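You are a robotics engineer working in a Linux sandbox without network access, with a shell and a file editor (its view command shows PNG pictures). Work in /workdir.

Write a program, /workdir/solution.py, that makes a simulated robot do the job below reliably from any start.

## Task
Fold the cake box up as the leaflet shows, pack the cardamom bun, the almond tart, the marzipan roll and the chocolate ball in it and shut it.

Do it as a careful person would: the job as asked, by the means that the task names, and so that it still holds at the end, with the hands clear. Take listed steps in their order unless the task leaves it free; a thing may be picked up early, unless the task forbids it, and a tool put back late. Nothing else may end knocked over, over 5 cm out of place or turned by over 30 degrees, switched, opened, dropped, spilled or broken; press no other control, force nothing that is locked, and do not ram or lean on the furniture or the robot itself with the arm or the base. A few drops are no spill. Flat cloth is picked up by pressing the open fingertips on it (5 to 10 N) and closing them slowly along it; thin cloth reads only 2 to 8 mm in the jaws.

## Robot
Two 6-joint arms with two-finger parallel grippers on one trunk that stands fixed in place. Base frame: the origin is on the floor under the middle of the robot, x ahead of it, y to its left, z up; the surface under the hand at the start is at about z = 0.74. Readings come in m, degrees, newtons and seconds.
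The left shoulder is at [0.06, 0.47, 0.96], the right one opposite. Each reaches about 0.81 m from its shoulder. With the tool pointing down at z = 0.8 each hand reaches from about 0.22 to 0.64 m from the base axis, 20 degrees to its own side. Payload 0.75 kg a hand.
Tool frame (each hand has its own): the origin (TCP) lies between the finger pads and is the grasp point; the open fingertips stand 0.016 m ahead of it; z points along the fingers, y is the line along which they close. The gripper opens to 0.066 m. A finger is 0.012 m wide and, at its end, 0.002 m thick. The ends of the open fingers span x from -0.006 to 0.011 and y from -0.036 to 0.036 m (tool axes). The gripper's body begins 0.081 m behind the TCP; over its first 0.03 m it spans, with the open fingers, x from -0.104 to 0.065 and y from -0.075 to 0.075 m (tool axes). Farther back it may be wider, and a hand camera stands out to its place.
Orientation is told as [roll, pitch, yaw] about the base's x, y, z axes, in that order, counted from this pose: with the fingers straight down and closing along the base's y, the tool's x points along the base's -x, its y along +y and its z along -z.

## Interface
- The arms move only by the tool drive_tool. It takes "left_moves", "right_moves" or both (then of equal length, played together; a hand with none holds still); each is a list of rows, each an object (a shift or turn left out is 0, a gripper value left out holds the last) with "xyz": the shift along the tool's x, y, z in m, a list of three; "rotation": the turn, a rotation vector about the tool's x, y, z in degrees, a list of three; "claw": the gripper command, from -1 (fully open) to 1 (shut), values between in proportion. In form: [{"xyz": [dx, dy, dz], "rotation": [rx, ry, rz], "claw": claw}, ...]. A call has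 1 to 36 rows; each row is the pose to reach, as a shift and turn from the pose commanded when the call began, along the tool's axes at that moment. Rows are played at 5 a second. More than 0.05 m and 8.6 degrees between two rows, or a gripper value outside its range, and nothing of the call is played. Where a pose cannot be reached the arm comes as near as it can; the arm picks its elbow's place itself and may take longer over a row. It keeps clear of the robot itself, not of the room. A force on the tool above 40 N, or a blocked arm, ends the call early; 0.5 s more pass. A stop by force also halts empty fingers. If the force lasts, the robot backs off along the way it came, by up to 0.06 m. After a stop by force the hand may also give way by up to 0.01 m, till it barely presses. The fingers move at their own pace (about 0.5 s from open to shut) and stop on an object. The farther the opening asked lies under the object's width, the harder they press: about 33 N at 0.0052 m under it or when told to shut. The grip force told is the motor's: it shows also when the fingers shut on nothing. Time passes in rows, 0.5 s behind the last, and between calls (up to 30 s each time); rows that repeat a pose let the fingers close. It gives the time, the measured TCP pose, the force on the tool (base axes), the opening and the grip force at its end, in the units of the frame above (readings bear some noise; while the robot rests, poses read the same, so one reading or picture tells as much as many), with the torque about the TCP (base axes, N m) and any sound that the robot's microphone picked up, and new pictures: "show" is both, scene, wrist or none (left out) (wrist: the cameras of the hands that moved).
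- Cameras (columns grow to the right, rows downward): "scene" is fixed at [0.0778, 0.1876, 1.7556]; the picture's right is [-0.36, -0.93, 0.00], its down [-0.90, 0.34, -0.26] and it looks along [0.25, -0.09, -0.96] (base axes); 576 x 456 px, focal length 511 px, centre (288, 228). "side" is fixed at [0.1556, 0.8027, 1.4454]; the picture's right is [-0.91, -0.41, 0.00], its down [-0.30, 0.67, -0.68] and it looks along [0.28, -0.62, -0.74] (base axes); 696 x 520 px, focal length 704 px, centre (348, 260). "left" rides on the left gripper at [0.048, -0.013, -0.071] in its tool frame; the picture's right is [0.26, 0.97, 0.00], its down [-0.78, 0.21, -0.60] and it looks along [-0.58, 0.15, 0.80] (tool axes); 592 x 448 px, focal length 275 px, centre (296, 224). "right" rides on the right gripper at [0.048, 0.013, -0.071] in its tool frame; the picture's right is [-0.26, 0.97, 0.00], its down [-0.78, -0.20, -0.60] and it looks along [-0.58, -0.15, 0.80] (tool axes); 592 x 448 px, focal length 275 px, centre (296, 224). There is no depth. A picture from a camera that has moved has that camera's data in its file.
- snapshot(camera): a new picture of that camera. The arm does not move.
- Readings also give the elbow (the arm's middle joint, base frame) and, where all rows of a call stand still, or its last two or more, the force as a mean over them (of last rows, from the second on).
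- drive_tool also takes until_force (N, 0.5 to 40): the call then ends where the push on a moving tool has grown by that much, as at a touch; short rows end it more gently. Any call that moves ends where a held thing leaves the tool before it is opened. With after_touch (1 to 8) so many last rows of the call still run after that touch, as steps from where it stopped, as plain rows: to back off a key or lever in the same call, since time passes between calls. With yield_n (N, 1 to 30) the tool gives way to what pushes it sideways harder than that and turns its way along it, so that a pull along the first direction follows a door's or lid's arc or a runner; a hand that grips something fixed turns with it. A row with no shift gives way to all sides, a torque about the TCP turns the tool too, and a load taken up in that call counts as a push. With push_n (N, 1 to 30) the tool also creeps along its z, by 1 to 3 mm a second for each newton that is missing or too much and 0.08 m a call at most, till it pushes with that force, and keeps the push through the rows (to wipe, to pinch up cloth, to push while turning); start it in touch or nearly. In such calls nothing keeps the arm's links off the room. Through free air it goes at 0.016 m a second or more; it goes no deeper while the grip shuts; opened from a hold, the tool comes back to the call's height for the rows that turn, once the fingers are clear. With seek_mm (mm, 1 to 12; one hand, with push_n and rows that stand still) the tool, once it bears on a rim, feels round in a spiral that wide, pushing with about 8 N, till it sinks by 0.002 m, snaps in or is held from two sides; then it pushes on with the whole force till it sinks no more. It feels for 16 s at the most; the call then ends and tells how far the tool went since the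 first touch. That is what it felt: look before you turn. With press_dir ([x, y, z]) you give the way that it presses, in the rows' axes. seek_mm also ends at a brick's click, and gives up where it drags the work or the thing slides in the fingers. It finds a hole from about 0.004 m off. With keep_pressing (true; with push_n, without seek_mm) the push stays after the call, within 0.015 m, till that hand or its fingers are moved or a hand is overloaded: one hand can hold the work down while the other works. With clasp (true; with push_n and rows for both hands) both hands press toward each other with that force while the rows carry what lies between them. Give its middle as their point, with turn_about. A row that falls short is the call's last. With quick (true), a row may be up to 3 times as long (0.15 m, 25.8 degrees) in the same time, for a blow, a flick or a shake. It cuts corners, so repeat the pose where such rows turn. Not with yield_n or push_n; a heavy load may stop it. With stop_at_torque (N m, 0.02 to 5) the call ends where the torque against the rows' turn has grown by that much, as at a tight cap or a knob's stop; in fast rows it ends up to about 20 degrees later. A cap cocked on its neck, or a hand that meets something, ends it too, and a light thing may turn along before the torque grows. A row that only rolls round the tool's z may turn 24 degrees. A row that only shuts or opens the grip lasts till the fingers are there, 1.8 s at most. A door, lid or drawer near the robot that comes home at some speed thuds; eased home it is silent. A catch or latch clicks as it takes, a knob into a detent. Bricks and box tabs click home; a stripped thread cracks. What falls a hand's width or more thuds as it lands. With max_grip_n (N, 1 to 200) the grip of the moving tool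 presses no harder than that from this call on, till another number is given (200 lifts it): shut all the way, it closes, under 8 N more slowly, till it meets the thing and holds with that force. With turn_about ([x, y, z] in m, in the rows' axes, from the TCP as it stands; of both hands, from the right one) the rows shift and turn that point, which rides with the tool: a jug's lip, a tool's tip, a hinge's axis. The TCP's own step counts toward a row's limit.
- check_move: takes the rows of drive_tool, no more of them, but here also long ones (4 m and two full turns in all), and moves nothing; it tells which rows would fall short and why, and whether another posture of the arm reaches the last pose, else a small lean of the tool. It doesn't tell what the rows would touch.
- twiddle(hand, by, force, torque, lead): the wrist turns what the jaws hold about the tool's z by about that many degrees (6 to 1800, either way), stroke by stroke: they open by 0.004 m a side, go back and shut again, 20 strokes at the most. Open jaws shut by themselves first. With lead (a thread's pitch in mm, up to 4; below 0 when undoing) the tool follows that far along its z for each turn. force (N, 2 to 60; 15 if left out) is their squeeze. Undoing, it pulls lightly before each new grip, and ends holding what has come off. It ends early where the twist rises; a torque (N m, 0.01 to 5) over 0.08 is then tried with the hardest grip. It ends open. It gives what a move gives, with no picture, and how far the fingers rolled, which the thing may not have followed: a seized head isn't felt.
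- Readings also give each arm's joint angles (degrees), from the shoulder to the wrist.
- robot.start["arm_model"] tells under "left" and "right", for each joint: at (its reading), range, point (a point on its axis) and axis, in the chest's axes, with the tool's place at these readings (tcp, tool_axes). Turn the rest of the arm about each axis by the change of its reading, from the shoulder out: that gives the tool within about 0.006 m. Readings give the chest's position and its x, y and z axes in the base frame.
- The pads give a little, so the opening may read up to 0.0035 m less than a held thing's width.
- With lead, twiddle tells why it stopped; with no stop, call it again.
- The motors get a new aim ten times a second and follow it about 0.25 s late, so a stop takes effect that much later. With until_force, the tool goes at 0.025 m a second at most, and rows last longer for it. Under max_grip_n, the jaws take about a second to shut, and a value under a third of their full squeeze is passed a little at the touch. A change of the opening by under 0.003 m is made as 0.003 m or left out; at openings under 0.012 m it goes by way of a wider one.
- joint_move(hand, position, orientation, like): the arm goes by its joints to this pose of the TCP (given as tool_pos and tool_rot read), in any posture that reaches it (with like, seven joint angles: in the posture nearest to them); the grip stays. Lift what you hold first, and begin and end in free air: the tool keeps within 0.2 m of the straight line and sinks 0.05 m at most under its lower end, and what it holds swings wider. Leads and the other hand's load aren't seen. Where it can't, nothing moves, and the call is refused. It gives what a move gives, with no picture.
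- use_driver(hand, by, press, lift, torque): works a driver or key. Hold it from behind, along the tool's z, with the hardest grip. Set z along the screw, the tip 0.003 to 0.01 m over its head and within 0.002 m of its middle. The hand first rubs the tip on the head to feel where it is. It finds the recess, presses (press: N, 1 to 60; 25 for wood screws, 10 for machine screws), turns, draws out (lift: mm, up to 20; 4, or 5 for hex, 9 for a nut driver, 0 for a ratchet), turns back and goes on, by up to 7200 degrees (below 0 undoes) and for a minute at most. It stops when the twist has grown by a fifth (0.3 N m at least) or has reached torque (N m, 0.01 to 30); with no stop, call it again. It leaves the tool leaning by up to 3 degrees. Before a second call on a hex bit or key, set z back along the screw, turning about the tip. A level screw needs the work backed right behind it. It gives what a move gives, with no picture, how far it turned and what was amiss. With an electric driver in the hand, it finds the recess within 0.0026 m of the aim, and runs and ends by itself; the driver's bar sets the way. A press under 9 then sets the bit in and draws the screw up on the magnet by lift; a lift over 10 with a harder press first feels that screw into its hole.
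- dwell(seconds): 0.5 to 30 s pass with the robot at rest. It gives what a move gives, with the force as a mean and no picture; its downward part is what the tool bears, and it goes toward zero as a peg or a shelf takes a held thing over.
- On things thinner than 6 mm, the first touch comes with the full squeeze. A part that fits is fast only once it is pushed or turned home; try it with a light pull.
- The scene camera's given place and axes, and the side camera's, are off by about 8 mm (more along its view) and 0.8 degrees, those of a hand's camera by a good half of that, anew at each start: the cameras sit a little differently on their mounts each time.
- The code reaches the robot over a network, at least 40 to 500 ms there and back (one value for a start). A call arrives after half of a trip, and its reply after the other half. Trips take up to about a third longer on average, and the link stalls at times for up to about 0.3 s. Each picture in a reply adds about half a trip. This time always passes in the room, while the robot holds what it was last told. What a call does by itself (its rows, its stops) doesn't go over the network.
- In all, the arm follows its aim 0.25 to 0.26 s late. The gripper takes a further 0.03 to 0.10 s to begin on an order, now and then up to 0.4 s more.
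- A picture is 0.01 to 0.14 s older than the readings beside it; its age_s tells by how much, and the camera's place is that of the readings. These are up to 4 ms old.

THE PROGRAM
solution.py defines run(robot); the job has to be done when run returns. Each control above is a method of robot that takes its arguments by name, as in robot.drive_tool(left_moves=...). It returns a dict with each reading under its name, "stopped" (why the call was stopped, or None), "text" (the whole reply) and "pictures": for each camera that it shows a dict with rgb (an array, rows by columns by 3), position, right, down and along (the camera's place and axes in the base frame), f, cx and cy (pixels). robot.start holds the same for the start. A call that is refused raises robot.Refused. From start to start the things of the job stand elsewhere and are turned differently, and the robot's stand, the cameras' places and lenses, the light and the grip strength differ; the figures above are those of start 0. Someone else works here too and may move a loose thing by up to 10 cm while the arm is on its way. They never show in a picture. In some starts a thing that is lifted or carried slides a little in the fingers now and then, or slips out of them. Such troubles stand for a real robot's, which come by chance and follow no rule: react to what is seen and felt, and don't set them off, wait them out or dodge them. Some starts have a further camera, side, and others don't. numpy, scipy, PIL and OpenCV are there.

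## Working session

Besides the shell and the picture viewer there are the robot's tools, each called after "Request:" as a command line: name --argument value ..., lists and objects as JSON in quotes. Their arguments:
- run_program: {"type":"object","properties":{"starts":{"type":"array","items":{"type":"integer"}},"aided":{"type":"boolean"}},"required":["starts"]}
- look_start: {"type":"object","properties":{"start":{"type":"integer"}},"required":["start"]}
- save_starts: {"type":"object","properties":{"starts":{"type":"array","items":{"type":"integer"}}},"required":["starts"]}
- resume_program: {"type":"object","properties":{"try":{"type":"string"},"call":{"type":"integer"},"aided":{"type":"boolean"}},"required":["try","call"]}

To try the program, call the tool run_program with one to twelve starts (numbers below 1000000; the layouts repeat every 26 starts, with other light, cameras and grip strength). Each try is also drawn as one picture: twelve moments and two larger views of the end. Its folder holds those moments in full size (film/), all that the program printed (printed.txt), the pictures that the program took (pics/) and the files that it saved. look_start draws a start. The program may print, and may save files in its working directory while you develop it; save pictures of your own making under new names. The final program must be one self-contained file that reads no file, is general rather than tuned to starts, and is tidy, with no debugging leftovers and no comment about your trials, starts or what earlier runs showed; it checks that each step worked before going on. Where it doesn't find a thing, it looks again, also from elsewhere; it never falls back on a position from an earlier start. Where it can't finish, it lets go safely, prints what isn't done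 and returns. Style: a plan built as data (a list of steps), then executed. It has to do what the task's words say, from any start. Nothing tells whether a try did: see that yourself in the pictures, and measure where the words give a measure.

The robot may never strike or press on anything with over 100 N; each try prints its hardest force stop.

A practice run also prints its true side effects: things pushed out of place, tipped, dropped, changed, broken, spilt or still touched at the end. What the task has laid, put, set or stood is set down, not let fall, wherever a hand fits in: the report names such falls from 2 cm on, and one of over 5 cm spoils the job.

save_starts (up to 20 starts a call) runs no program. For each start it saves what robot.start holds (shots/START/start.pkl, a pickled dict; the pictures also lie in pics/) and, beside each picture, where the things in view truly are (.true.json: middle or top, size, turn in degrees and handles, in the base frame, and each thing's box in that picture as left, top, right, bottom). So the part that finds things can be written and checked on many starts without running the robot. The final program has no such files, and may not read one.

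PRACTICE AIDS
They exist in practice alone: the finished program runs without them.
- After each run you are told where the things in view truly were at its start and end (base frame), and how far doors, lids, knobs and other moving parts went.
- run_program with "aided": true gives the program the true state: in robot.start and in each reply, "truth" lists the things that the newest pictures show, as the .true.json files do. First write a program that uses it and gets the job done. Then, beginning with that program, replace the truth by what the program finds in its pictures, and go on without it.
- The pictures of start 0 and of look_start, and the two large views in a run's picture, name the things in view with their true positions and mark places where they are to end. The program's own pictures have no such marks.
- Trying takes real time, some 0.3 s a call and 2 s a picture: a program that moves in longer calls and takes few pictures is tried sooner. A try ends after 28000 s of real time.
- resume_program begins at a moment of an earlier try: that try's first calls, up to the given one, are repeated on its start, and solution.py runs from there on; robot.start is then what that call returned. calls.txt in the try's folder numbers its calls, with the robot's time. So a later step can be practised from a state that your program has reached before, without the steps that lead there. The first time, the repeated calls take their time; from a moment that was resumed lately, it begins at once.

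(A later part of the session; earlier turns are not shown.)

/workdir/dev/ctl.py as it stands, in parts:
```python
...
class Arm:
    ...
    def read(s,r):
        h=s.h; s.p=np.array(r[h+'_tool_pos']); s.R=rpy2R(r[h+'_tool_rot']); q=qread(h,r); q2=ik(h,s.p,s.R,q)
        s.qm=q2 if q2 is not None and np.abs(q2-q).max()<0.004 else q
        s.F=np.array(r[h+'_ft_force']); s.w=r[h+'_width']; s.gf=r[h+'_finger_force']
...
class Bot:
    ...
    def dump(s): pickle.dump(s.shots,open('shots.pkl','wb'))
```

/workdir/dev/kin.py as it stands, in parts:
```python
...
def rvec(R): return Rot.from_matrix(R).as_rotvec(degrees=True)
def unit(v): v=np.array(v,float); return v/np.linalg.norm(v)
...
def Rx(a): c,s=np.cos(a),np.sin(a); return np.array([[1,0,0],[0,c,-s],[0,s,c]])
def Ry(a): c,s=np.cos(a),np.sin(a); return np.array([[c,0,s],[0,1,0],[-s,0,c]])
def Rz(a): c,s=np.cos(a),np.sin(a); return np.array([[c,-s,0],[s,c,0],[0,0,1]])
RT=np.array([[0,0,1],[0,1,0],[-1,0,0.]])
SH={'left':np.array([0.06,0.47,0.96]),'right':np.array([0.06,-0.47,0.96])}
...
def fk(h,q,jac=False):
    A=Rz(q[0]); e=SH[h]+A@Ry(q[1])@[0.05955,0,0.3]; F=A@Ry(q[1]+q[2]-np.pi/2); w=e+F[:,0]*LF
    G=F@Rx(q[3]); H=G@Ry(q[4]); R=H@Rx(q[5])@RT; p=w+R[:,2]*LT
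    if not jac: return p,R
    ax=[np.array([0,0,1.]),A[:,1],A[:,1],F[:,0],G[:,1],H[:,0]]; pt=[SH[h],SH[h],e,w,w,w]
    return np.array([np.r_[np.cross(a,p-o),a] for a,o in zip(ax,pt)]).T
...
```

View /workdir/v/a.png

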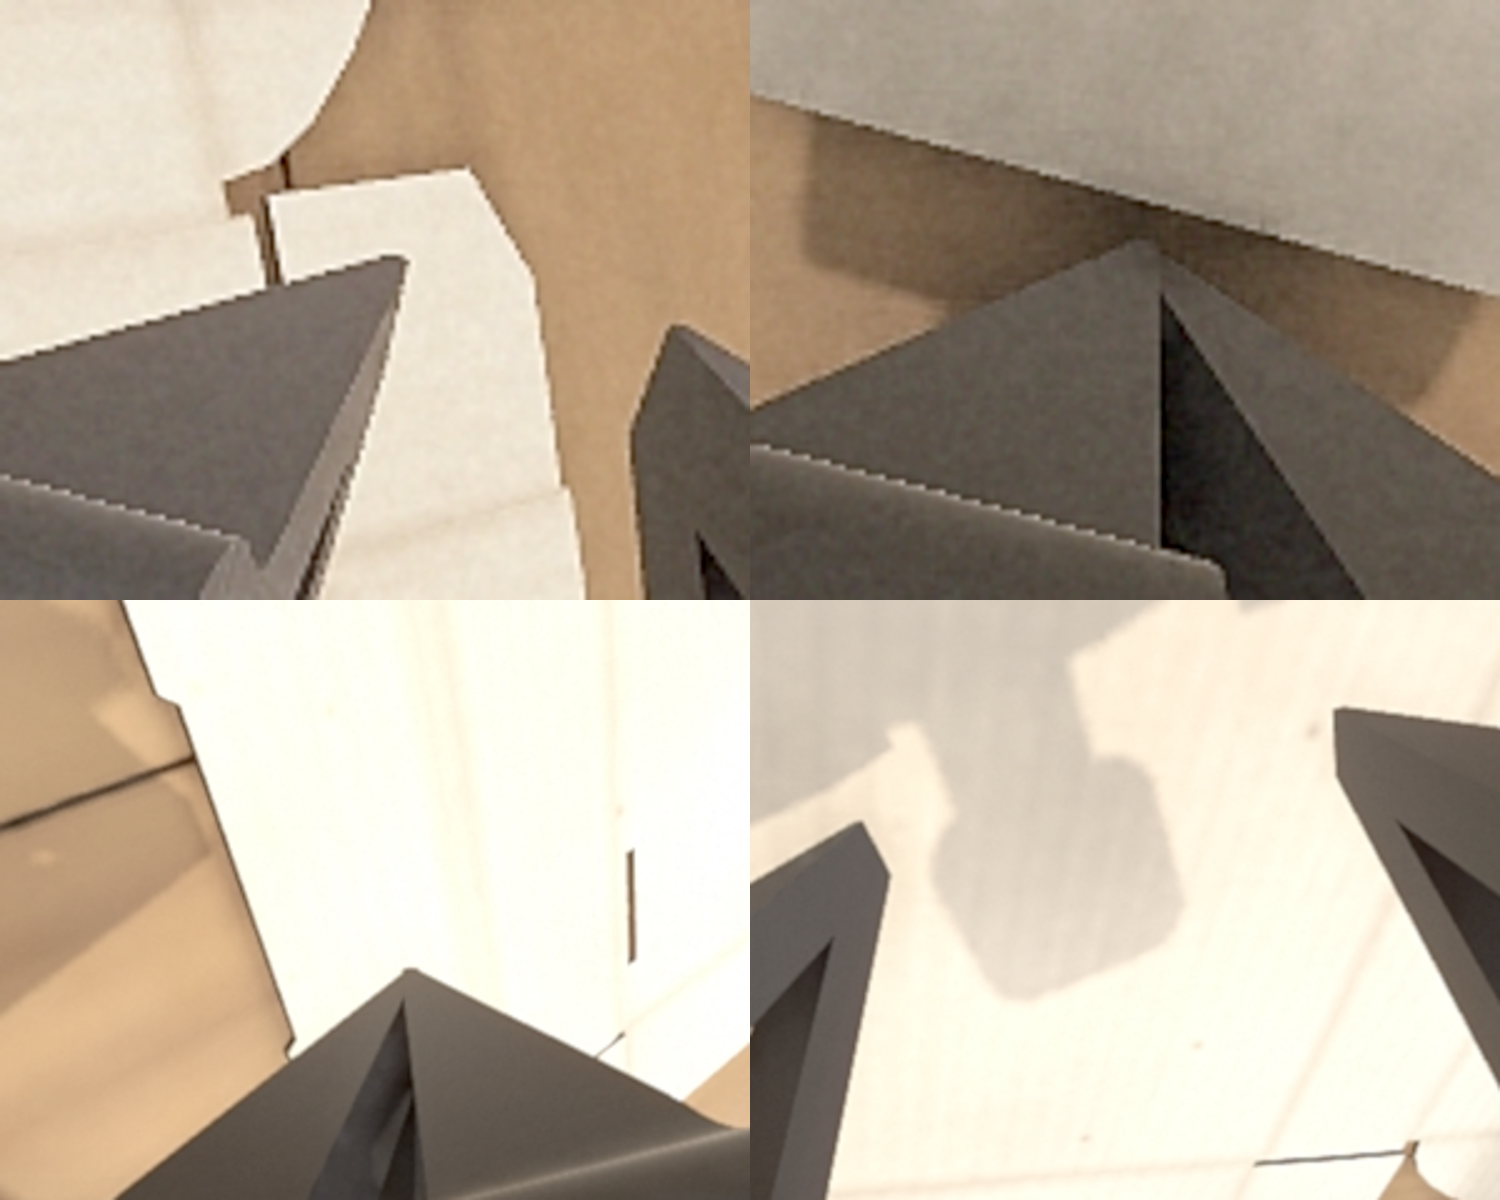

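```bash
cd /workdir; cat > dev/vis0.py <<'E'
from scipy.optimize import least_squares
from scipy.ndimage import map_coordinates
TOP=0.0025
HALF=[(0,-188.6),(37,-188.6),(39,-191),(68,-191),(70,-188.6),(86.5,-188.6),(89.5,-133),(91.5,-133),(91.5,-76),(93.5,-76),(93.5,-132),(133,-132),(143.4,-113),(143.4,-73.3),(145,-73.3),(145,73.3),(143.4,73.3),(143.4,113),(133,132),(94,132),(94,76),(91,76),(91,130),(87,130),(87,135),(97,137),(108,145),(120,161),(131.5,184),(131.5,248),(87.5,265),(87.5,272),(82,272),(70,317.5),(0,317.5)]
SLOT=[(33.5,-72.5),(33.5,-69),(70,-69),(70,-72.5)]
def segments(half=HALF,slot=SLOT):
    H=np.array(half,float); S=np.array(slot,float); out=[]
    for m in (1,-1):
        for a,b in list(zip(H[:-1],H[1:]))+list(zip(S,np.roll(S,-1,0))):
            a=a*[m,1]; b=b*[m,1]; out.append((a,b) if m>0 else (b,a))
    return np.array(out)
def samples(seg,step=4):
    I=[];T=[]
    for i,(a,b) in enumerate(seg):
        L=np.linalg.norm(b-a)
        if L<6: continue
        n=max(1,int((L-3)/step))
        for k in range(n): I.append(i); T.append((1.5+(L-3)*(k+.5)/n)/L)
    return np.array(I),np.array(T)
def pts(seg,I,T):
    a,b=seg[I,0],seg[I,1]; P=a+(b-a)*T[:,None]; d=b-a; d/=np.linalg.norm(d,axis=1)[:,None]; N=np.c_[d[:,1],-d[:,0]]
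    return np.c_[P/1000,np.full(len(P),TOP)],np.c_[N,np.zeros(len(P))]
def camof(p): return np.array(p['position']),np.column_stack([unit(p['right']),unit(p['down']),unit(p['along'])])
def project(p,o,R,P):
    d=(P-o)@R; z=np.maximum(d[...,2],1e-3); return np.stack([p['cx']-.5+p['f']*d[...,0]/z,p['cy']-.5+p['f']*d[...,1]/z],-1)
def look(im,uv): return map_coordinates(im,[uv[...,1],uv[...,0]],order=1,mode='constant',cval=np.nan)
def prep(p):
    im=cv2.GaussianBlur(p['rgb'].astype('f4'),(0,0),0.7); V=im.max(2); ratio=(im[...,2]+2)/(im[...,0]+2)
    dark=(V<95)&(ratio>0.62)|(V<45)
    dark=cv2.morphologyEx(dark.astype('u1'),cv2.MORPH_OPEN,np.ones((7,7),'u1')); dark=cv2.dilate(dark,np.ones((7,7),'u1'))>0
    card=(ratio>0.68)&(V>105); wood=(ratio<0.62)&~dark
    p['blue']=np.where(dark,np.nan,im[...,2]); p['cls']=np.where(dark,0,card*1.-wood*1.).astype('f4'); p['ratio']=ratio
def find(p,o,R,P,N,rng):
    uv=project(p,o,R,P); t=project(p,o,R,P+np.c_[-N[:,1],N[:,0],N[:,2]]*1e-3)-uv; n=np.c_[t[:,1],-t[:,0]]; n/=np.linalg.norm(n,axis=1)[:,None]+1e-9
    n*=np.sign(((project(p,o,R,P+N*1e-3)-uv)*n).sum(1))[:,None]
    s=np.arange(-rng-2,rng+2.01,.5); pr=look(p['blue'],uv[:,None]+n[:,None]*s[None,:,None])
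    g=(pr[:,:-4]-pr[:,4:])/(pr[:,:-4]+20); g=np.nan_to_num(g,nan=0); s=s[2:-2]
    g2=g*np.exp(-.5*(s/(rng*1.2))**2); k=np.clip(g2.argmax(1),1,len(s)-2); i=np.arange(len(k))
    d=np.nan_to_num(pr[:,1:-3]-pr[:,3:-1]); 
    kk=np.clip(k[:,None]+np.arange(-3,4),0,len(s)-1); w=np.maximum(d[i[:,None],kk],0)**2; off=(w*s[kk]).sum(1)/(w.sum(1)+1e-9)
    ins=look(p['cls'],uv+n*(off-2.5)[:,None])
    ok=(g[i,k]>0.25)&(ins>0.3)&(np.abs(off)<rng)&(((P-o)@R)[:,2]>0.03)
    return uv+n*off[:,None],n,ok
def moved(o,R,x,piv):
    D=cv2.Rodrigues(np.array(x[3:]))[0]; return piv+D@(o-piv)+x[:3],D@R
def fitcam(p,P,N,piv,sig=(0.006,0.07),rng=np.random.default_rng(0)):
    o0,R0_=camof(p); sg=np.repeat(sig,3); x=np.zeros(6)
    Pi=P[::3]-N[::3]*.005; Po=P[::3]+N[::3]*.005
    for blur,sc in ((4,1),(3,.4),(2,.15)):
        c=cv2.GaussianBlur(p['cls'],(0,0),blur)
        X=np.vstack([x,x+rng.normal(size=(400,6))*sg*sc]); S=[]
        for y in X:
            o,R=moved(o0,R0_,y,piv); S.append(np.nansum(np.maximum(look(c,project(p,o,R,Pi))-look(c,project(p,o,R,Po)),-.3))-.5*((y/sg)**2).sum())
        x=X[np.argmax(S)]
    for r in (10,6,3,2):
        uv,n,ok=find(p,*moved(o0,R0_,x,piv),P,N,r)
        f=lambda y: np.r_[((project(p,*moved(o0,R0_,y,piv),P[ok])-uv[ok])*n[ok]).sum(1),y/sg]
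        res=least_squares(f,x,loss='soft_l1',f_scale=.5,x_scale=sg); x=res.x
    cov=np.linalg.inv(res.jac.T@res.jac)
    return x,uv,n,ok,np.median(np.abs(res.fun[:-6])) if ok.any() else 9,np.sqrt(np.diag(cov))
def frame_of(T):
    Y=[];C=[]
    K={'right side':(91.4,0),'left side':(-91.4,0),'front wall':(0,-76.5),'back wall':(0,76.6),'wall top':(0,-129.7),'inner wall':(0,-136.4),'right front ear':(118.7,-73.2),'left front ear':(-118.7,-73.2),'right back ear':(118.7,73.2),'left back ear':(-118.7,73.2)}
    A=[(0,0)];Bv=[T['cake box']['centre'][:2]]
    for k,v in K.items():
        if 'cake box '+k in T and 'ear' not in k and k not in('wall top','inner wall') or 'cake box '+k in T and all(abs(t.get('now',0))<1 for t in T.values()): A.append(v); Bv.append(T['cake box '+k]['pivot'][:2])
    A=np.array(A)@[1,1j]/1000; Bv=np.array(Bv)@[1,1j]; r=((Bv-Bv.mean())*np.conj(A-A.mean())).sum(); r/=abs(r); c=Bv.mean()-r*A.mean()
    return np.array([c.real,c.imag,0.74]),Rz(np.angle(r))
E
cat > dev/a3.py <<'E'
exec(open('dev/kin.py').read()); exec(open('dev/vis0.py').read())
from PIL import Image
np.set_printoptions(precision=1)
seg=segments(); I,T=samples(seg); P0,N0=pts(seg,I,T); out=[]; ims=[]
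for run in sys.argv[1:]:
    S=pickle.load(open(f'runs/{run}/shots.pkl','rb')); c,B=frame_of(S[-1]['truth']); P=P0@B.T+c; N=N0@B.T
    for p in S:
        prep(p); h=p['cam']
        if h in SH: tp,tR=fk(h,p['q'][h]); x,uv,n,ok,r,sd=fitcam(p,P,N,tp+tR[:,2]*.016); piv=tp+tR[:,2]*.016
        else: piv=np.array(p['position']); tR=np.eye(3); x,uv,n,ok,r,sd=fitcam(p,P,N,piv,(0.008,0.014))
        print(run,p['n'],h,ok.sum(),'%.2f'%r,x[:3]*1000,np.degrees(x[3:]),'tool',tR.T@x[:3]*1000,tR.T@np.degrees(x[3:]),'sd',sd[:3]*1000,np.degrees(sd[3:]))
        o,R=moved(*camof(p),x,piv); im=p['rgb'].copy()
        for u,k in zip(project(p,o,R,P),ok):
            if abs(u).max()<2000: cv2.circle(im,(int(round(u[0])),int(round(u[1]))),1,(0,255,0) if k else (255,0,0),-1)
        ims.append(cv2.resize(im,(400,302),interpolation=cv2.INTER_AREA))
        out.append(dict({k:v for k,v in p.items() if k not in('rgb','blue','cls','ratio')},run=run,o=o,R=R,uv=uv,nn=n,ok=ok,c=c,B=B,res=r,sd=sd,x=x))
pickle.dump(out,open('v/fits.pkl','wb'))
ims=ims[:12]; Image.fromarray(np.vstack([np.hstack(ims[i:i+4]) for i in range(0,12,4)])).save('v/a.png')
E
time python3 dev/a3.py 006_start3 006_start19 | cut -c5-
```

```text
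start3 2 scene 437 0.25 [-1.4 -1.  -5.9] [-1.1 -0.2  0.1] tool [-1.4 -1.  -5.9] [-1.1 -0.2  0.1] sd [5.5 4.5 1.6] [0.2 0.3 0.1]
start3 3 side 273 0.18 [-7.1 -0.7  3.7] [ 0.2 -0.5  0. ] tool [-7.1 -0.7  3.7] [ 0.2 -0.5  0. ] sd [4.6 2.7 3.4] [0.2 0.3 0.1]
start3 5 left 89 0.10 [ -0.5 -12.3  -0.7] [-0.3 -2.1 -0.2] tool [  4.4 -10.   -5.7] [ 1.  -1.7 -0.9] sd [3.  1.6 1.8] [0.3 0.6 0.7]
start3 7 left 279 0.53 [-1.5 -5.6  3.8] [ 0.8 -2.7  0.5] tool [-3.6 -3.8 -4.5] [-2.4 -0.1 -1.5] sd [0.4 0.4 0.3] [0.1 0.1 0. ]
start3 9 left 135 0.13 [-11.9 -13.2   3.9] [-1.  -2.7 -0.4] tool [  9.2 -13.   -8.7] [ 1.2 -2.7  0. ] sd [0.8 1.1 0.5] [0.2 0.4 0.2]
start3 11 left 230 0.51 [-3.   1.6  3.4] [ 1.3 -1.9  0.5] tool [ 2.  -3.  -3.1] [-2.4  0.4 -0.1] sd [0.4 0.6 0.2] [0.1 0.2 0.1]
start3 13 left 110 0.17 [-6.4 -6.8  8.1] [-1.3 -2.2 -0.8] tool [  1.2  -6.2 -10.6] [-0.6 -2.6 -0.1] sd [1.2 1.6 1.9] [0.6 0.7 0.3]
start3 15 left 104 0.24 [-1.7 -1.4 12.4] [-2.7 -0.5 -0.8] tool [  1.8   1.4 -12.3] [ 1.1 -2.6  0.3] sd [4.1 2.2 2.1] [0.8 1.6 0.2]
start3 17 left 161 0.39 [-14.6 -13.8   6.7] [ 0.1 -3.3 -0.6] tool [-10.2  -4.5 -18. ] [-3.   1.1 -0.8] sd [1.8 1.2 0.9] [0.4 0.5 0.2]
start3 19 left 96 0.15 [ -7.6 -13.7   7.9] [-1.1 -2.3 -0.4] tool [  7.5 -11.2 -11.3] [ 1.5 -2.1 -0.1] sd [0.8 1.1 2.6] [0.4 0.8 0.3]
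start3 22 left 208 0.22 [-2.3  5.4  1.9] [ 1.6 -1.9  1.1] tool [ 2.5 -4.  -4. ] [-1.5  2.2 -0.2] sd [0.7 0.7 0.3] [0.1 0.2 0.1]
start3 25 left 141 0.46 [-0.6 -6.   2.4] [ 0.8 -2.3  1.4] tool [ 5.7 -2.9  1. ] [ 2.1 -1.9 -0.5] sd [0.7 0.4 0.4] [0.2 0.3 0.1]
start3 28 left 257 0.45 [-1.4 -3.5  5.3] [-0.  -3.3  0.6] tool [-3.  -0.8 -5.7] [-2.6  1.6 -1.4] sd [0.8 0.6 0.4] [0.1 0.2 0.1]
start3 30 left 238 0.23 [-7.1 -3.6  6.3] [-0.  -2.4  0.3] tool [-3.9 -5.6 -7.6] [-2.4 -0.3  0.1] sd [0.7 0.3 0.3] [0.1 0.2 0.1]
start3 32 left 132 0.53 [-8.  -3.3 -2.2] [-1.2 -4.2  1.4] tool [-0.7 -8.   3.8] [-3.6 -2.6 -0.9] sd [0.8 1.8 0.9] [0.8 0.3 0.1]
start3 34 left 112 0.17 [-10.9 -10.2   7.1] [-0.7 -1.5 -0.9] tool [ -8.4  -2.4 -14. ] [-1.9 -0.  -0. ] sd [1.2 0.5 1. ] [0.3 0.4 0.2]
start3 36 left 89 0.18 [-2.4 -2.   7.2] [ 0.4 -1.8  0.4] tool [ 3.9 -3.3 -5.9] [-0.5 -1.8 -0.3] sd [0.9 1.3 0.6] [0.5 0.3 0.3]
start3 38 left 132 0.33 [-1.9  7.4  4.8] [ 1.4 -1.3  0.7] tool [ 3.9 -2.2 -7.9] [-1.4  1.5  0.1] sd [1.2 0.9 0.6] [0.1 0.3 0.3]
start3 40 left 212 0.47 [-2.4  4.9  2.1] [ 1.5 -1.7  1.2] tool [ 2.4 -3.2 -4.3] [-1.9  1.7 -0.2] sd [1.7 0.5 0.4] [0.1 0.3 0.3]
start3 42 left 128 0.20 [-0.2  2.9  1.7] [ 1.3 -1.8  0.9] tool [ 1.8 -1.3 -2.6] [-1.9  1.4 -0.4] sd [1.1 0.5 0.4] [0.1 0.3 0.3]
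start3 45 right 110 0.36 [-0.3 -4.7 -6.2] [-1.7 -1.8  3.5] tool [ 5.3 -4.5  3.4] [ 0.3 -0.2 -4.3] sd [0.7 0.3 0.3] [0.2 0.3 0.2]
start3 47 right 269 0.25 [ 1.8 -2.1 -5.9] [-1.  -1.3  2.7] tool [4.5 0.8 4.7] [-0.2  0.4 -3.1] sd [0.4 0.3 0.2] [0.  0.1 0.1]
start3 49 right 152 0.24 [ 0.1 -4.6 -6. ] [-0.7 -0.5  3.2] tool [ 1.6 -5.6  4.8] [ 0.8  0.6 -3.1] sd [0.3 0.2 0.3] [0.1 0.1 0.1]
start3 51 right 162 0.20 [-3.3 -0.8 -6.3] [-2.3 -3.   1.8] tool [6.2 1.7 3.1] [ 1.8 -0.6 -3.8] sd [0.5 0.4 0.9] [0.1 0.3 0.1]
start3 53 right 124 0.25 [ 1.  -3.6 -2.3] [-2.4 -1.   2.4] tool [ 3.8 -1.5  1.7] [ 0.8  0.9 -3.3] sd [1.3 0.7 1.4] [0.2 0.7 0.1]
start3 55 right 108 0.38 [-3.1 -4.3 -6. ] [-0.8 -1.5  4.4] tool [ 3.2 -6.4  3.6] [-0.5 -0.2 -4.7] sd [0.6 0.4 0.3] [0.2 0.3 0.3]
start3 57 right 201 0.30 [-3.3 -1.  -3.8] [-0.3 -1.   3. ] tool [ 0.6 -3.8  3.4] [ 1.2  0.1 -2.9] sd [0.6 0.4 0.2] [0.1 0.2 0. ]
start3 59 right 243 0.27 [ 3.9 -4.6 -2.8] [-1.2  0.6  3. ] tool [ 1.6 -6.1  2.1] [-0.4  1.4 -2.9] sd [0.3 0.2 0.4] [0.1 0.1 0.1]
start3 61 right 197 0.29 [-1.6 -5.1 -3.5] [-1.9 -0.8  2. ] tool [6.2 0.4 1.5] [ 0.5  1.3 -2.5] sd [0.7 0.5 1. ] [0.1 0.2 0.2]
start3 63 right 360 0.31 [ 0.6 -3.3 -5. ] [-0.1 -0.6  3. ] tool [ 4.2 -2.6  3.4] [-0.2  0.8 -2.9] sd [0.4 0.2 0.2] [0.  0.1 0. ]
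start3 65 right 158 0.22 [-2.  -1.8 -5.2] [-1.1 -1.5  2.6] tool [ 3.3 -4.   2.6] [ 0.7  0.8 -3. ] sd [1.  1.  1.5] [0.3 0.4 0.2]
start3 67 right 160 0.11 [ 1.5 -3.5 -6.2] [-1.6 -1.4  2.3] tool [ 6.  -2.4  3.4] [ 0.1  0.9 -3. ] sd [0.5 0.3 0.5] [0.1 0.2 0.1]
start3 69 right 217 0.30 [-4.8 -1.7 -1. ] [-1.  -1.6  2.1] tool [ 5.1  1.1 -0.4] [ 0.7  0.8 -2.6] sd [0.5 0.4 0.9] [0.1 0.2 0.1]
start3 71 right 173 0.42 [-3.6 -0.7 -4. ] [-0.4 -1.2  2.9] tool [ 1.4 -4.1  3.2] [ 1.   0.3 -2.9] sd [0.3 0.2 0.2] [0.1 0.1 0.1]
start3 73 right 100 0.15 [ 0.9 -4.  -5.4] [-1.6 -0.6  3.1] tool [ 2.  -5.3  3.7] [ 0.5  0.8 -3.4] sd [1.5 0.3 0.2] [0.2 0.3 0.2]
start3 75 right 361 0.24 [ 0.6 -1.9 -4.3] [-0.6 -1.   2.8] tool [3.5 0.6 3.1] [-0.4  0.4 -3. ] sd [0.4 0.2 0.3] [0.  0.1 0.1]
start3 77 right 174 0.22 [ 3.1 -5.  -9.8] [-1.4 -1.4  3. ] tool [ 3.8 -7.3  7.9] [ 0.4  0.  -3.5] sd [0.7 0.5 0.8] [0.1 0.2 0.1]
start3 79 right 222 0.34 [-2.4 -2.9 -5.3] [-0.2 -1.1  2.6] tool [ 4.7 -2.6  3.7] [ 0.4  0.7 -2.8] sd [0.4 0.3 0.3] [0.1 0.1 0.1]
start19 2 scene 374 0.25 [ 5.8 -6.4 -1.8] [-0.5 -0.6  0.4] tool [ 5.8 -6.4 -1.8] [-0.5 -0.6  0.4] sd [6.4 5.2 2.9] [0.3 0.3 0.1]
start19 3 side 414 0.33 [-4.1 -1.5  2.5] [-0.3  0.3  0.6] tool [-4.1 -1.5  2.5] [-0.3  0.3  0.6] sd [2.1 1.8 2.6] [0.1 0.2 0.1]
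start19 5 left 149 0.44 [-5.4 -3.  -3.4] [-0.2 -3.4 -0.1] tool [6.  2.5 2.6] [ 2.3 -2.2  1. ] sd [1.1 1.  1.6] [0.3 0.7 0.2]
start19 7 left 173 0.30 [-4.1  0.8  2.2] [ 0.7  0.5 -0.2] tool [ 0.  -4.2 -2.2] [0.7 0.5 0.4] sd [0.5 0.3 0.2] [0.1 0.1 0.1]
start19 9 left 99 0.46 [-3.3  7.7  0.7] [-2.5 -0.6 -0. ] tool [ 5.4 -6.5 -0.2] [-1.6 -1.9  0.7] sd [1.1 0.6 0.4] [0.4 0.4 0.2]
start19 11 left 228 0.38 [-3.4 -0.2  1.6] [ 0.4  0.5 -0.3] tool [-0.5 -3.6 -1. ] [0.5 0.4 0.4] sd [0.5 0.3 0.4] [0.1 0.2 0. ]
start19 13 left 88 0.12 [-5.9  6.   1.1] [ 0.7 -0.2 -0.1] tool [ 7.  -2.5 -4. ] [-0.3  0.5  0.5] sd [2.6 6.3 3.3] [1.1 1.4 1.4]
start19 15 left 248 0.30 [ 2.9 -2.9  1.5] [-0.9  0.8 -0.7] tool [ 0.  -3.7 -2.2] [0.2 1.1 0.9] sd [0.7 0.6 0.4] [0.1 0.1 0.1]
start19 17 left 106 0.14 [ 1.1 -5.4 -1.5] [-0.5  0.7  0.1] tool [ 1.8 -5.4 -0.7] [0.1 0.8 0.3] sd [0.9 1.3 2. ] [0.6 0.3 0.2]
start19 19 left 163 0.24 [ 0.5 -1.2  5.3] [ 0.1  0.9 -0.7] tool [-1.  -2.5 -4.8] [0.9 0.5 0.6] sd [0.5 0.2 0.5] [0.1 0.2 0.1]
start19 21 left 175 0.28 [-6.3  2.3  2.8] [1.6 0.8 0.6] tool [ 3.1 -4.4 -4.8] [1.  1.5 0.6] sd [0.7 0.4 0.8] [0.2 0.2 0.1]
start19 23 left 223 0.21 [-2.6  3.6  6.3] [ 1.3 -0.2 -0.2] tool [-0.1 -2.6 -7.3] [0.5 1.2 0.3] sd [0.3 0.3 0.7] [0.1 0.1 0.1]
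start19 25 left 112 0.13 [-4.7 -1.   3.8] [-0.5  1.  -0.5] tool [ 3.3 -2.9 -4.1] [1.  0.6 0.6] sd [0.5 1.2 0.8] [0.4 0.4 0.4]
start19 27 left 172 0.45 [-4.9  2.6  0. ] [ 0.9 -0.7  0.2] tool [ 0.8 -5.1 -2.1] [-0.4  1.   0.3] sd [2.  0.6 0.5] [0.2 0.4 0.3]
start19 29 left 117 0.22 [-3.3 -1.6  3.5] [ 0.2  1.2 -0.5] tool [ 0.8 -3.5 -3.6] [0.7 1.1 0.3] sd [0.5 0.3 0.3] [0.1 0.4 0.1]
start19 31 left 151 0.48 [-1.5 -4.6  1.9] [-0.3  1.   0.3] tool [ 0.7 -4.1 -3.1] [0.7 0.8 0.4] sd [0.6 0.3 0.2] [0.1 0.2 0.1]
start19 33 left 127 0.21 [-3.  -3.1  4.5] [-0.6  1.5 -0.3] tool [ 1.9 -3.4 -4.9] [1.2 1.  0.6] sd [1.  1.2 1.3] [0.4 0.4 0.2]
start19 35 left 116 0.24 [-7.   5.7 13. ] [3.3 1.  1.1] tool [  6.7  -1.5 -14.3] [1.8 3.  0.7] sd [1.3 3.5 3.2] [1.3 0.5 0.5]
start19 37 left 134 0.12 [-3.9 -2.   3.8] [ 0.  -0.3  0.2] tool [ 3.5 -3.4 -3.2] [ 0.  -0.3 -0. ] sd [1.1 1.8 1. ] [0.4 0.4 0.5]
start19 39 left 179 0.29 [-0.3 -3.6  4.5] [ 0.1  1.3 -0.2] tool [-0.8 -3.3 -4.6] [1.  0.7 0.5] sd [0.6 0.3 0.2] [0.1 0.2 0.1]
start19 42 right 107 0.36 [-2.2 -2.  -8.9] [-1.4 -2.9  4.3] tool [ 6.  -1.2  7.1] [ 0.8 -1.3 -5.1] sd [0.6 0.3 0.7] [0.2 0.3 0.2]
start19 44 right 212 0.20 [-1.2 -1.8 -4.5] [ 0.7 -2.2  3.9] tool [4.1 1.8 2.3] [-1.  -0.2 -4.4] sd [0.4 0.5 0.3] [0.1 0.1 0.1]
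start19 46 right 271 0.19 [ 1.3 -0.1 -5.2] [-0.4 -2.3  3.8] tool [3.9 0.5 3.7] [-1.1 -0.5 -4.3] sd [0.7 0.3 0.3] [0.1 0.1 0.1]
start19 48 right 202 0.17 [-2.2 -3.  -4.5] [ 0.8 -1.4  4.2] tool [5.1 0.3 2.7] [-0.9  0.4 -4.4] sd [0.6 0.4 0.2] [0.1 0.1 0.1]
start19 50 right 188 0.24 [-3.4  1.2 -4.4] [-0.5 -2.6  3.4] tool [4.3 1.6 3.4] [-0.7  0.5 -4.2] sd [1.2 0.9 0.8] [0.2 0.1 0.2]
start19 52 right 306 0.27 [-3.1 -0.6 -3.6] [-0.  -1.3  4.1] tool [ 3.7 -0.6  2.9] [-0.3  0.9 -4.2] sd [0.4 0.2 0.3] [0.1 0.1 0.1]
start19 54 right 216 0.22 [-3.4  4.7 -0.3] [ 0.3 -2.7  3.4] tool [3.7 2.6 3.6] [-0.5  0.8 -4.2] sd [1.3 0.2 0.6] [0.1 0.2 0.1]
start19 56 right 288 0.28 [-2.7 -1.4 -5.4] [ 1.1 -1.3  4. ] tool [3.8 1.8 4.4] [-0.9 -0.2 -4.2] sd [0.3 0.3 0.2] [0.  0.1 0.1]
start19 58 right 200 0.25 [ 1.9 -5.4 -5. ] [-1.2 -0.9  4.1] tool [6.8 1.1 3.3] [-0.7  0.4 -4.3] sd [0.6 0.2 0.3] [0.1 0.1 0.1]
start19 60 right 297 0.16 [-1.9  0.4 -5.9] [ 0.9 -1.5  4.1] tool [3.3 0.2 5.2] [-1.2 -0.  -4.3] sd [0.2 0.3 0.2] [0.  0.1 0. ]
start19 62 right 108 0.46 [-4.5  0.1 -4. ] [ 0.7 -2.6  6.5] tool [ 4.6 -2.1  3.3] [-1.7 -0.2 -6.8] sd [0.4 0.3 0.3] [0.4 0.3 0.3]
start19 64 right 242 0.21 [ 0.  -6.1 -1.4] [-0.2 -0.9  4.4] tool [ 5.6  2.7 -0.4] [-0.7  0.5 -4.4] sd [0.2 0.3 0.4] [0.1 0.1 0.1]
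start19 66 right 118 0.32 [-3.6  3.2 -3.4] [-0.3 -3.4  3.8] tool [ 3.5 -1.5  4.5] [ 0.1  0.2 -5.1] sd [0.7 0.5 0.8] [0.2 0.4 0.2]
start19 68 right 269 0.33 [-2.9  2.4  0.2] [ 1.  -2.4  3.5] tool [3.  0.5 2.3] [ 0.4  0.9 -4.2] sd [0.6 0.3 0.2] [0.1 0.1 0.1]
start19 70 right 221 0.54 [-2.3 -2.1 -1.6] [ 1.3 -0.1  4.6] tool [ 2.4 -2.1  1.5] [-0.4  1.2 -4.6] sd [0.2 0.2 0.3] [0.1 0.1 0.1]
start19 72 right 207 0.30 [-4.   2.8 -3. ] [ 0.1 -2.2  4. ] tool [3.9 0.4 4.1] [-0.1  0.8 -4.5] sd [0.4 0.2 0.4] [0.1 0.2 0.1]
start19 74 right 179 0.47 [-6.9  2.1 -2.2] [ 1.1 -3.   4. ] tool [ 5.6 -1.4  4.8] [ 0.2 -0.3 -5.1] sd [0.6 0.2 0.2] [0.1 0.2 0.1]
start19 76 right 272 0.19 [-1.8  0.4 -3.6] [ 1.2 -2.6  3.5] tool [2.6 1.  3. ] [-1.1 -0.2 -4.3] sd [0.6 0.7 0.4] [0.1 0.1 0.1]
real	0m8.801s
user	0m8.507s
sys	0m0.370s
```

```bash
cd /workdir; cat > dev/a4.py <<'E'
exec(open('dev/kin.py').read()); exec(open('dev/vis0.py').read())
np.set_printoptions(precision=2)
BAND=np.radians([0.17,1.1,0.45,0.25,0.4,0.3])
seg=segments(); I,T=samples(seg); P0,N0=pts(seg,I,T)
MOUNT={}
def grav(h,q):
    A=Rz(q[0]); e=A@Ry(q[1])@[0.05955,0,0.3]; F=A@Ry(q[1]+q[2]-np.pi/2); w=e+F[:,0]*LF; G=F@Rx(q[3]); H=G@Ry(q[4]); R=H@Rx(q[5])@RT
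    ms=[(0.79,e*.7,1),(0.32,e+F[:,0]*.1,2),(0.41,e+F[:,0]*.25,2),(0.11,w+R[:,2]*.045,4),(0.85,w+R[:,2]*.11-R[:,0]*.008,5)]
    ax=[np.array([0,0,1.]),A[:,1],A[:,1],F[:,0],G[:,1],H[:,0]]; pt=[0*e,0*e,e,w,w,w]
    return np.array([sum(np.cross(c-pt[j],[0,0,-9.81*m])@ax[j] for m,c,k in ms if k>=j) for j in range(6)])
def camera(p,x):
    h=p['cam']; q=p['q'][h]; g=p['g']; tp,tR=fk(h,q); o,R=camof(p); mo=tR.T@(o-tp); mR=tR.T@R
    dq=x[:6]+x[12:18]*g+x[18:24]*p['lag'][h]/BAND+x[24:30]*np.tanh(g/0.05)
    tp,tR=fk(h,q+dq); return tp+tR@(mo+x[6:9]),tR@cv2.Rodrigues(x[9:12].copy())[0]@mR
SIG=np.r_[[.04]*6,[.004]*3,[.008]*3,[1e-6,.003,.005,.01,.01,.01],[.005]*6,[.005]*6]
def solve(S,use,P0=P0,N0=N0):
    x=np.zeros(30); sg=np.where(use,SIG,1e-7)
    def f0(y):
        r=[y/sg]
        for p in S:
            o,R=camera(p,y); r.append(np.r_[(o-p['o'])/(p['sd'][:3].max()+.003),np.radians(rvec(R@p['R'].T))/(p['sd'][3:].max()+.006)])
        return np.concatenate(r)
    x=least_squares(f0,x,loss='soft_l1',x_scale=sg).x
    for r in (8,4,3):
        M=[find(p,*camera(p,x),P0@p['B'].T+p['c'],N0@p['B'].T,r) for p in S]
        def f(y): return np.concatenate([y/sg]+[((project(p,*camera(p,y),P0[ok]@p['B'].T+p['c'])-uv[ok])*n[ok]).sum(1)*.3 for p,(uv,n,ok) in zip(S,M)])
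        res=least_squares(f,x,loss='soft_l1',f_scale=.3,x_scale=sg,max_nfev=12); x=res.x
    return x,np.mean(np.minimum(np.abs(res.fun[30:]/.3),3)),M
if __name__=='__main__':
  F=pickle.load(open('v/fits.pkl','rb')); ALL=[]
  for run in ['006_start3','006_start19']:
    Sh={p['n']:p for p in pickle.load(open(f'runs/{run}/shots.pkl','rb'))}
    for h in SH:
        S=[p for p in F if p['run']==run and p['cam']==h]
        for p in S: p['rgb']=Sh[p['n']]['rgb']; prep(p); p['g']=grav(h,p['q'][h])
        for name,use in (('off',[1]*12+[0]*18),('sag',[1]*18+[0]*12),('all',[1]*30)):
            x,r,M=solve(S,np.array(use)); print(run,h,name,'%.2f'%r)
        print('  dq',np.degrees(x[:6]),'cam',x[6:9]*1e3,np.degrees(x[9:12]),'\n  sag',np.degrees(x[12:18]),'lag',np.degrees(x[18:24]),'gsign',np.degrees(x[24:]))
        for p,m in zip(S,M): p['o'],p['R']=camera(p,x); p['uv'],p['nn'],p['ok']=m; ALL.append({k:v for k,v in p.items() if k not in('blue','cls','ratio')})
  pickle.dump(ALL,open('v/fits2.pkl','wb'))
E
time python3 dev/a4.py
```

```text
006_start3 left off 0.94
006_start3 left sag 0.81
006_start3 left all 0.76
  dq [-0.78 -1.41  1.66  1.04 -2.42 -1.41] cam [ 0.13 -2.92 -4.82] [-0.17  0.53 -0.01] 
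  sag [-0.    0.05 -0.05  0.43 -0.44  0.02] lag [ 0.    0.04  0.01  0.07  0.05 -0.07] gsign [-0.   -0.01  0.01  0.06  0.16  0.37]
006_start3 right off 0.60
006_start3 right sag 0.59
006_start3 right all 0.57
  dq [-0.11 -0.2   0.08 -0.22  0.62 -2.83] cam [ 1.33 -0.61  2.71] [ 0.27  0.09 -0.02] 
  sag [-0.    0.04 -0.05 -0.37  0.13 -0.01] lag [ 0.    0.    0.01  0.01 -0.   -0.04] gsign [ 0.   -0.    0.    0.13  0.08 -0.01]
006_start19 left off 0.74
006_start19 left sag 0.68
006_start19 left all 0.63
  dq [ 0.23  0.42 -0.19 -0.43 -0.07  0.8 ] cam [-0.33 -2.47 -4.75] [0.44 0.77 0.05] 
  sag [-0.   -0.03  0.05 -0.06 -0.05  0.01] lag [-0.08  0.01 -0.   -0.03 -0.01 -0.01] gsign [-0.    0.01 -0.   -0.09  0.01  0.14]
006_start19 right off 0.52
006_start19 right sag 0.51
006_start19 right all 0.51
  dq [-0.15  0.69 -0.38  0.09  1.   -4.39] cam [3.82 0.61 2.59] [-0.12 -0.11 -0.03] 
  sag [-0.   -0.03 -0.05 -0.22 -0.08 -0.01] lag [-0.   -0.    0.   -0.01  0.01 -0.01] gsign [-0.    0.01 -0.01  0.1   0.   -0.01]
real	0m20.416s
user	0m30.418s
sys	0m0.489s
```

```bash
cd /workdir; cat > dev/a5.py <<'E'
exec(open('dev/kin.py').read()); exec(open('dev/vis0.py').read())
from PIL import Image
from scipy.sparse import lil_matrix
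np.set_printoptions(precision=1)
S=pickle.load(open('v/fits2.pkl','rb'))
for p in S: prep(p)
V0=np.array(HALF+SLOT,float); nh=len(HALF); V=V0.copy(); X=np.zeros((len(S),6)); nv=V.size
def cam(p,x):
    o,R=moved(p['o'],p['R'],x,p['o']+p['R'][:,2]*.1); return p['B'].T@(o-p['c']),p['B'].T@R
for it,r in enumerate((4,3,2,2)):
    seg=segments(V[:nh],V[nh:]); I,T=samples(seg,3); P,N=pts(seg,I,T)
    M=[find(p,*cam(p,x),P,N,r) for p,x in zip(S,X)]
    def f(y):
        Vv=y[:nv].reshape(-1,2); P,N=pts(segments(Vv[:nh],Vv[nh:]),I,T); out=[((Vv-V0)/3).ravel(),[(Vv[14,0]-144.9)*30,(Vv[15,0]-144.9)*30,(Vv[0,1]+188.6)*30,Vv[0,0]*30,Vv[nh-1,0]*30]]
        for p,x,(uv,n,ok) in zip(S,y[nv:].reshape(-1,6),M): out+=[x/np.repeat([.002,.01],3),((project(p,*cam(p,x),P[ok])-uv[ok])*n[ok]).sum(1)]
        return np.concatenate(out)
    y=np.r_[V.ravel(),X.ravel()]; A=lil_matrix((len(f(y)),len(y)),dtype=int); A[:,:nv]=1; k=nv+5
    for i,m in enumerate(M): n=6+m[2].sum(); A[k:k+n,nv+6*i:nv+6*i+6]=1; k+=n
    res=least_squares(f,y,jac_sparsity=A,loss='soft_l1',f_scale=.4,x_scale=np.r_[np.ones(nv),np.tile(np.repeat([.001,.005],3),len(S))],max_nfev=10)
    V=res.x[:nv].reshape(-1,2); X=res.x[nv:].reshape(-1,6); print(np.mean(np.abs(res.fun)),X.std(0)*[1e3,1e3,1e3,57,57,57])
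print([tuple(v) for v in np.round(V,1).tolist()])
k=3; Y,Xg=np.meshgrid(np.arange(-200,330,1/k),np.arange(-150,150,1/k)); G=np.stack([Xg/1e3,Y/1e3,0*Y+TOP],-1); acc=np.zeros(G.shape); ws=np.zeros(G.shape[:2])
for p,x in zip(S,X):
    o,R=cam(p,x); uv=project(p,o,R,G).astype('f4'); d=G-o; w=(np.abs(d[...,2])/np.linalg.norm(d,axis=2)**2)**4
    w*=cv2.remap(np.isfinite(p['blue']).astype('f4'),uv[...,0],uv[...,1],1)>.99
    acc+=w[...,None]*cv2.remap(p['rgb'],uv[...,0],uv[...,1],cv2.INTER_CUBIC); ws+=w
im=(acc/(ws[...,None]+1e-9)).astype('u1')
for v in V: cv2.circle(im,(int((v[1]+200)*k),int((v[0]+150)*k)),2,(255,0,0),-1)
Image.fromarray(im).save('v/a.png')
E
time python3 dev/a5.py
```

```text
0.13302523037805003 [0.4 0.4 0.3 0.1 0.1 0.1]
0.12337990223904631 [0.6 0.8 0.5 0.1 0.2 0.1]
0.11947299178054585 [0.7 0.8 0.5 0.1 0.2 0.1]
0.12003726885349494 [0.7 0.8 0.5 0.1 0.2 0.1]
[(0.0, -188.6), (37.0, -188.6), (39.0, -191.6), (68.0, -191.6), (70.0, -188.6), (86.2, -188.6), (89.2, -133.0), (93.3, -133.0), (93.0, -76.0), (94.9, -76.0), (95.0, -134.2), (132.9, -134.2), (143.1, -113.8), (142.8, -73.3), (144.9, -73.3), (144.9, 73.3), (142.9, 73.3), (143.1, 112.6), (132.9, 132.9), (94.9, 133.0), (94.7, 76.0), (91.7, 76.0), (91.8, 130.0), (87.0, 130.0), (86.9, 135.3), (96.3, 137.3), (107.1, 144.5), (120.1, 161.2), (132.4, 184.8), (132.4, 248.5), (88.1, 266.0), (87.8, 272.0), (82.7, 272.2), (70.8, 317.7), (0.0, 317.6), (33.5, -73.0), (33.5, -68.7), (70.0, -68.7), (70.0, -73.0)]
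real	0m28.390s
user	0m33.236s
sys	0m1.666s
```

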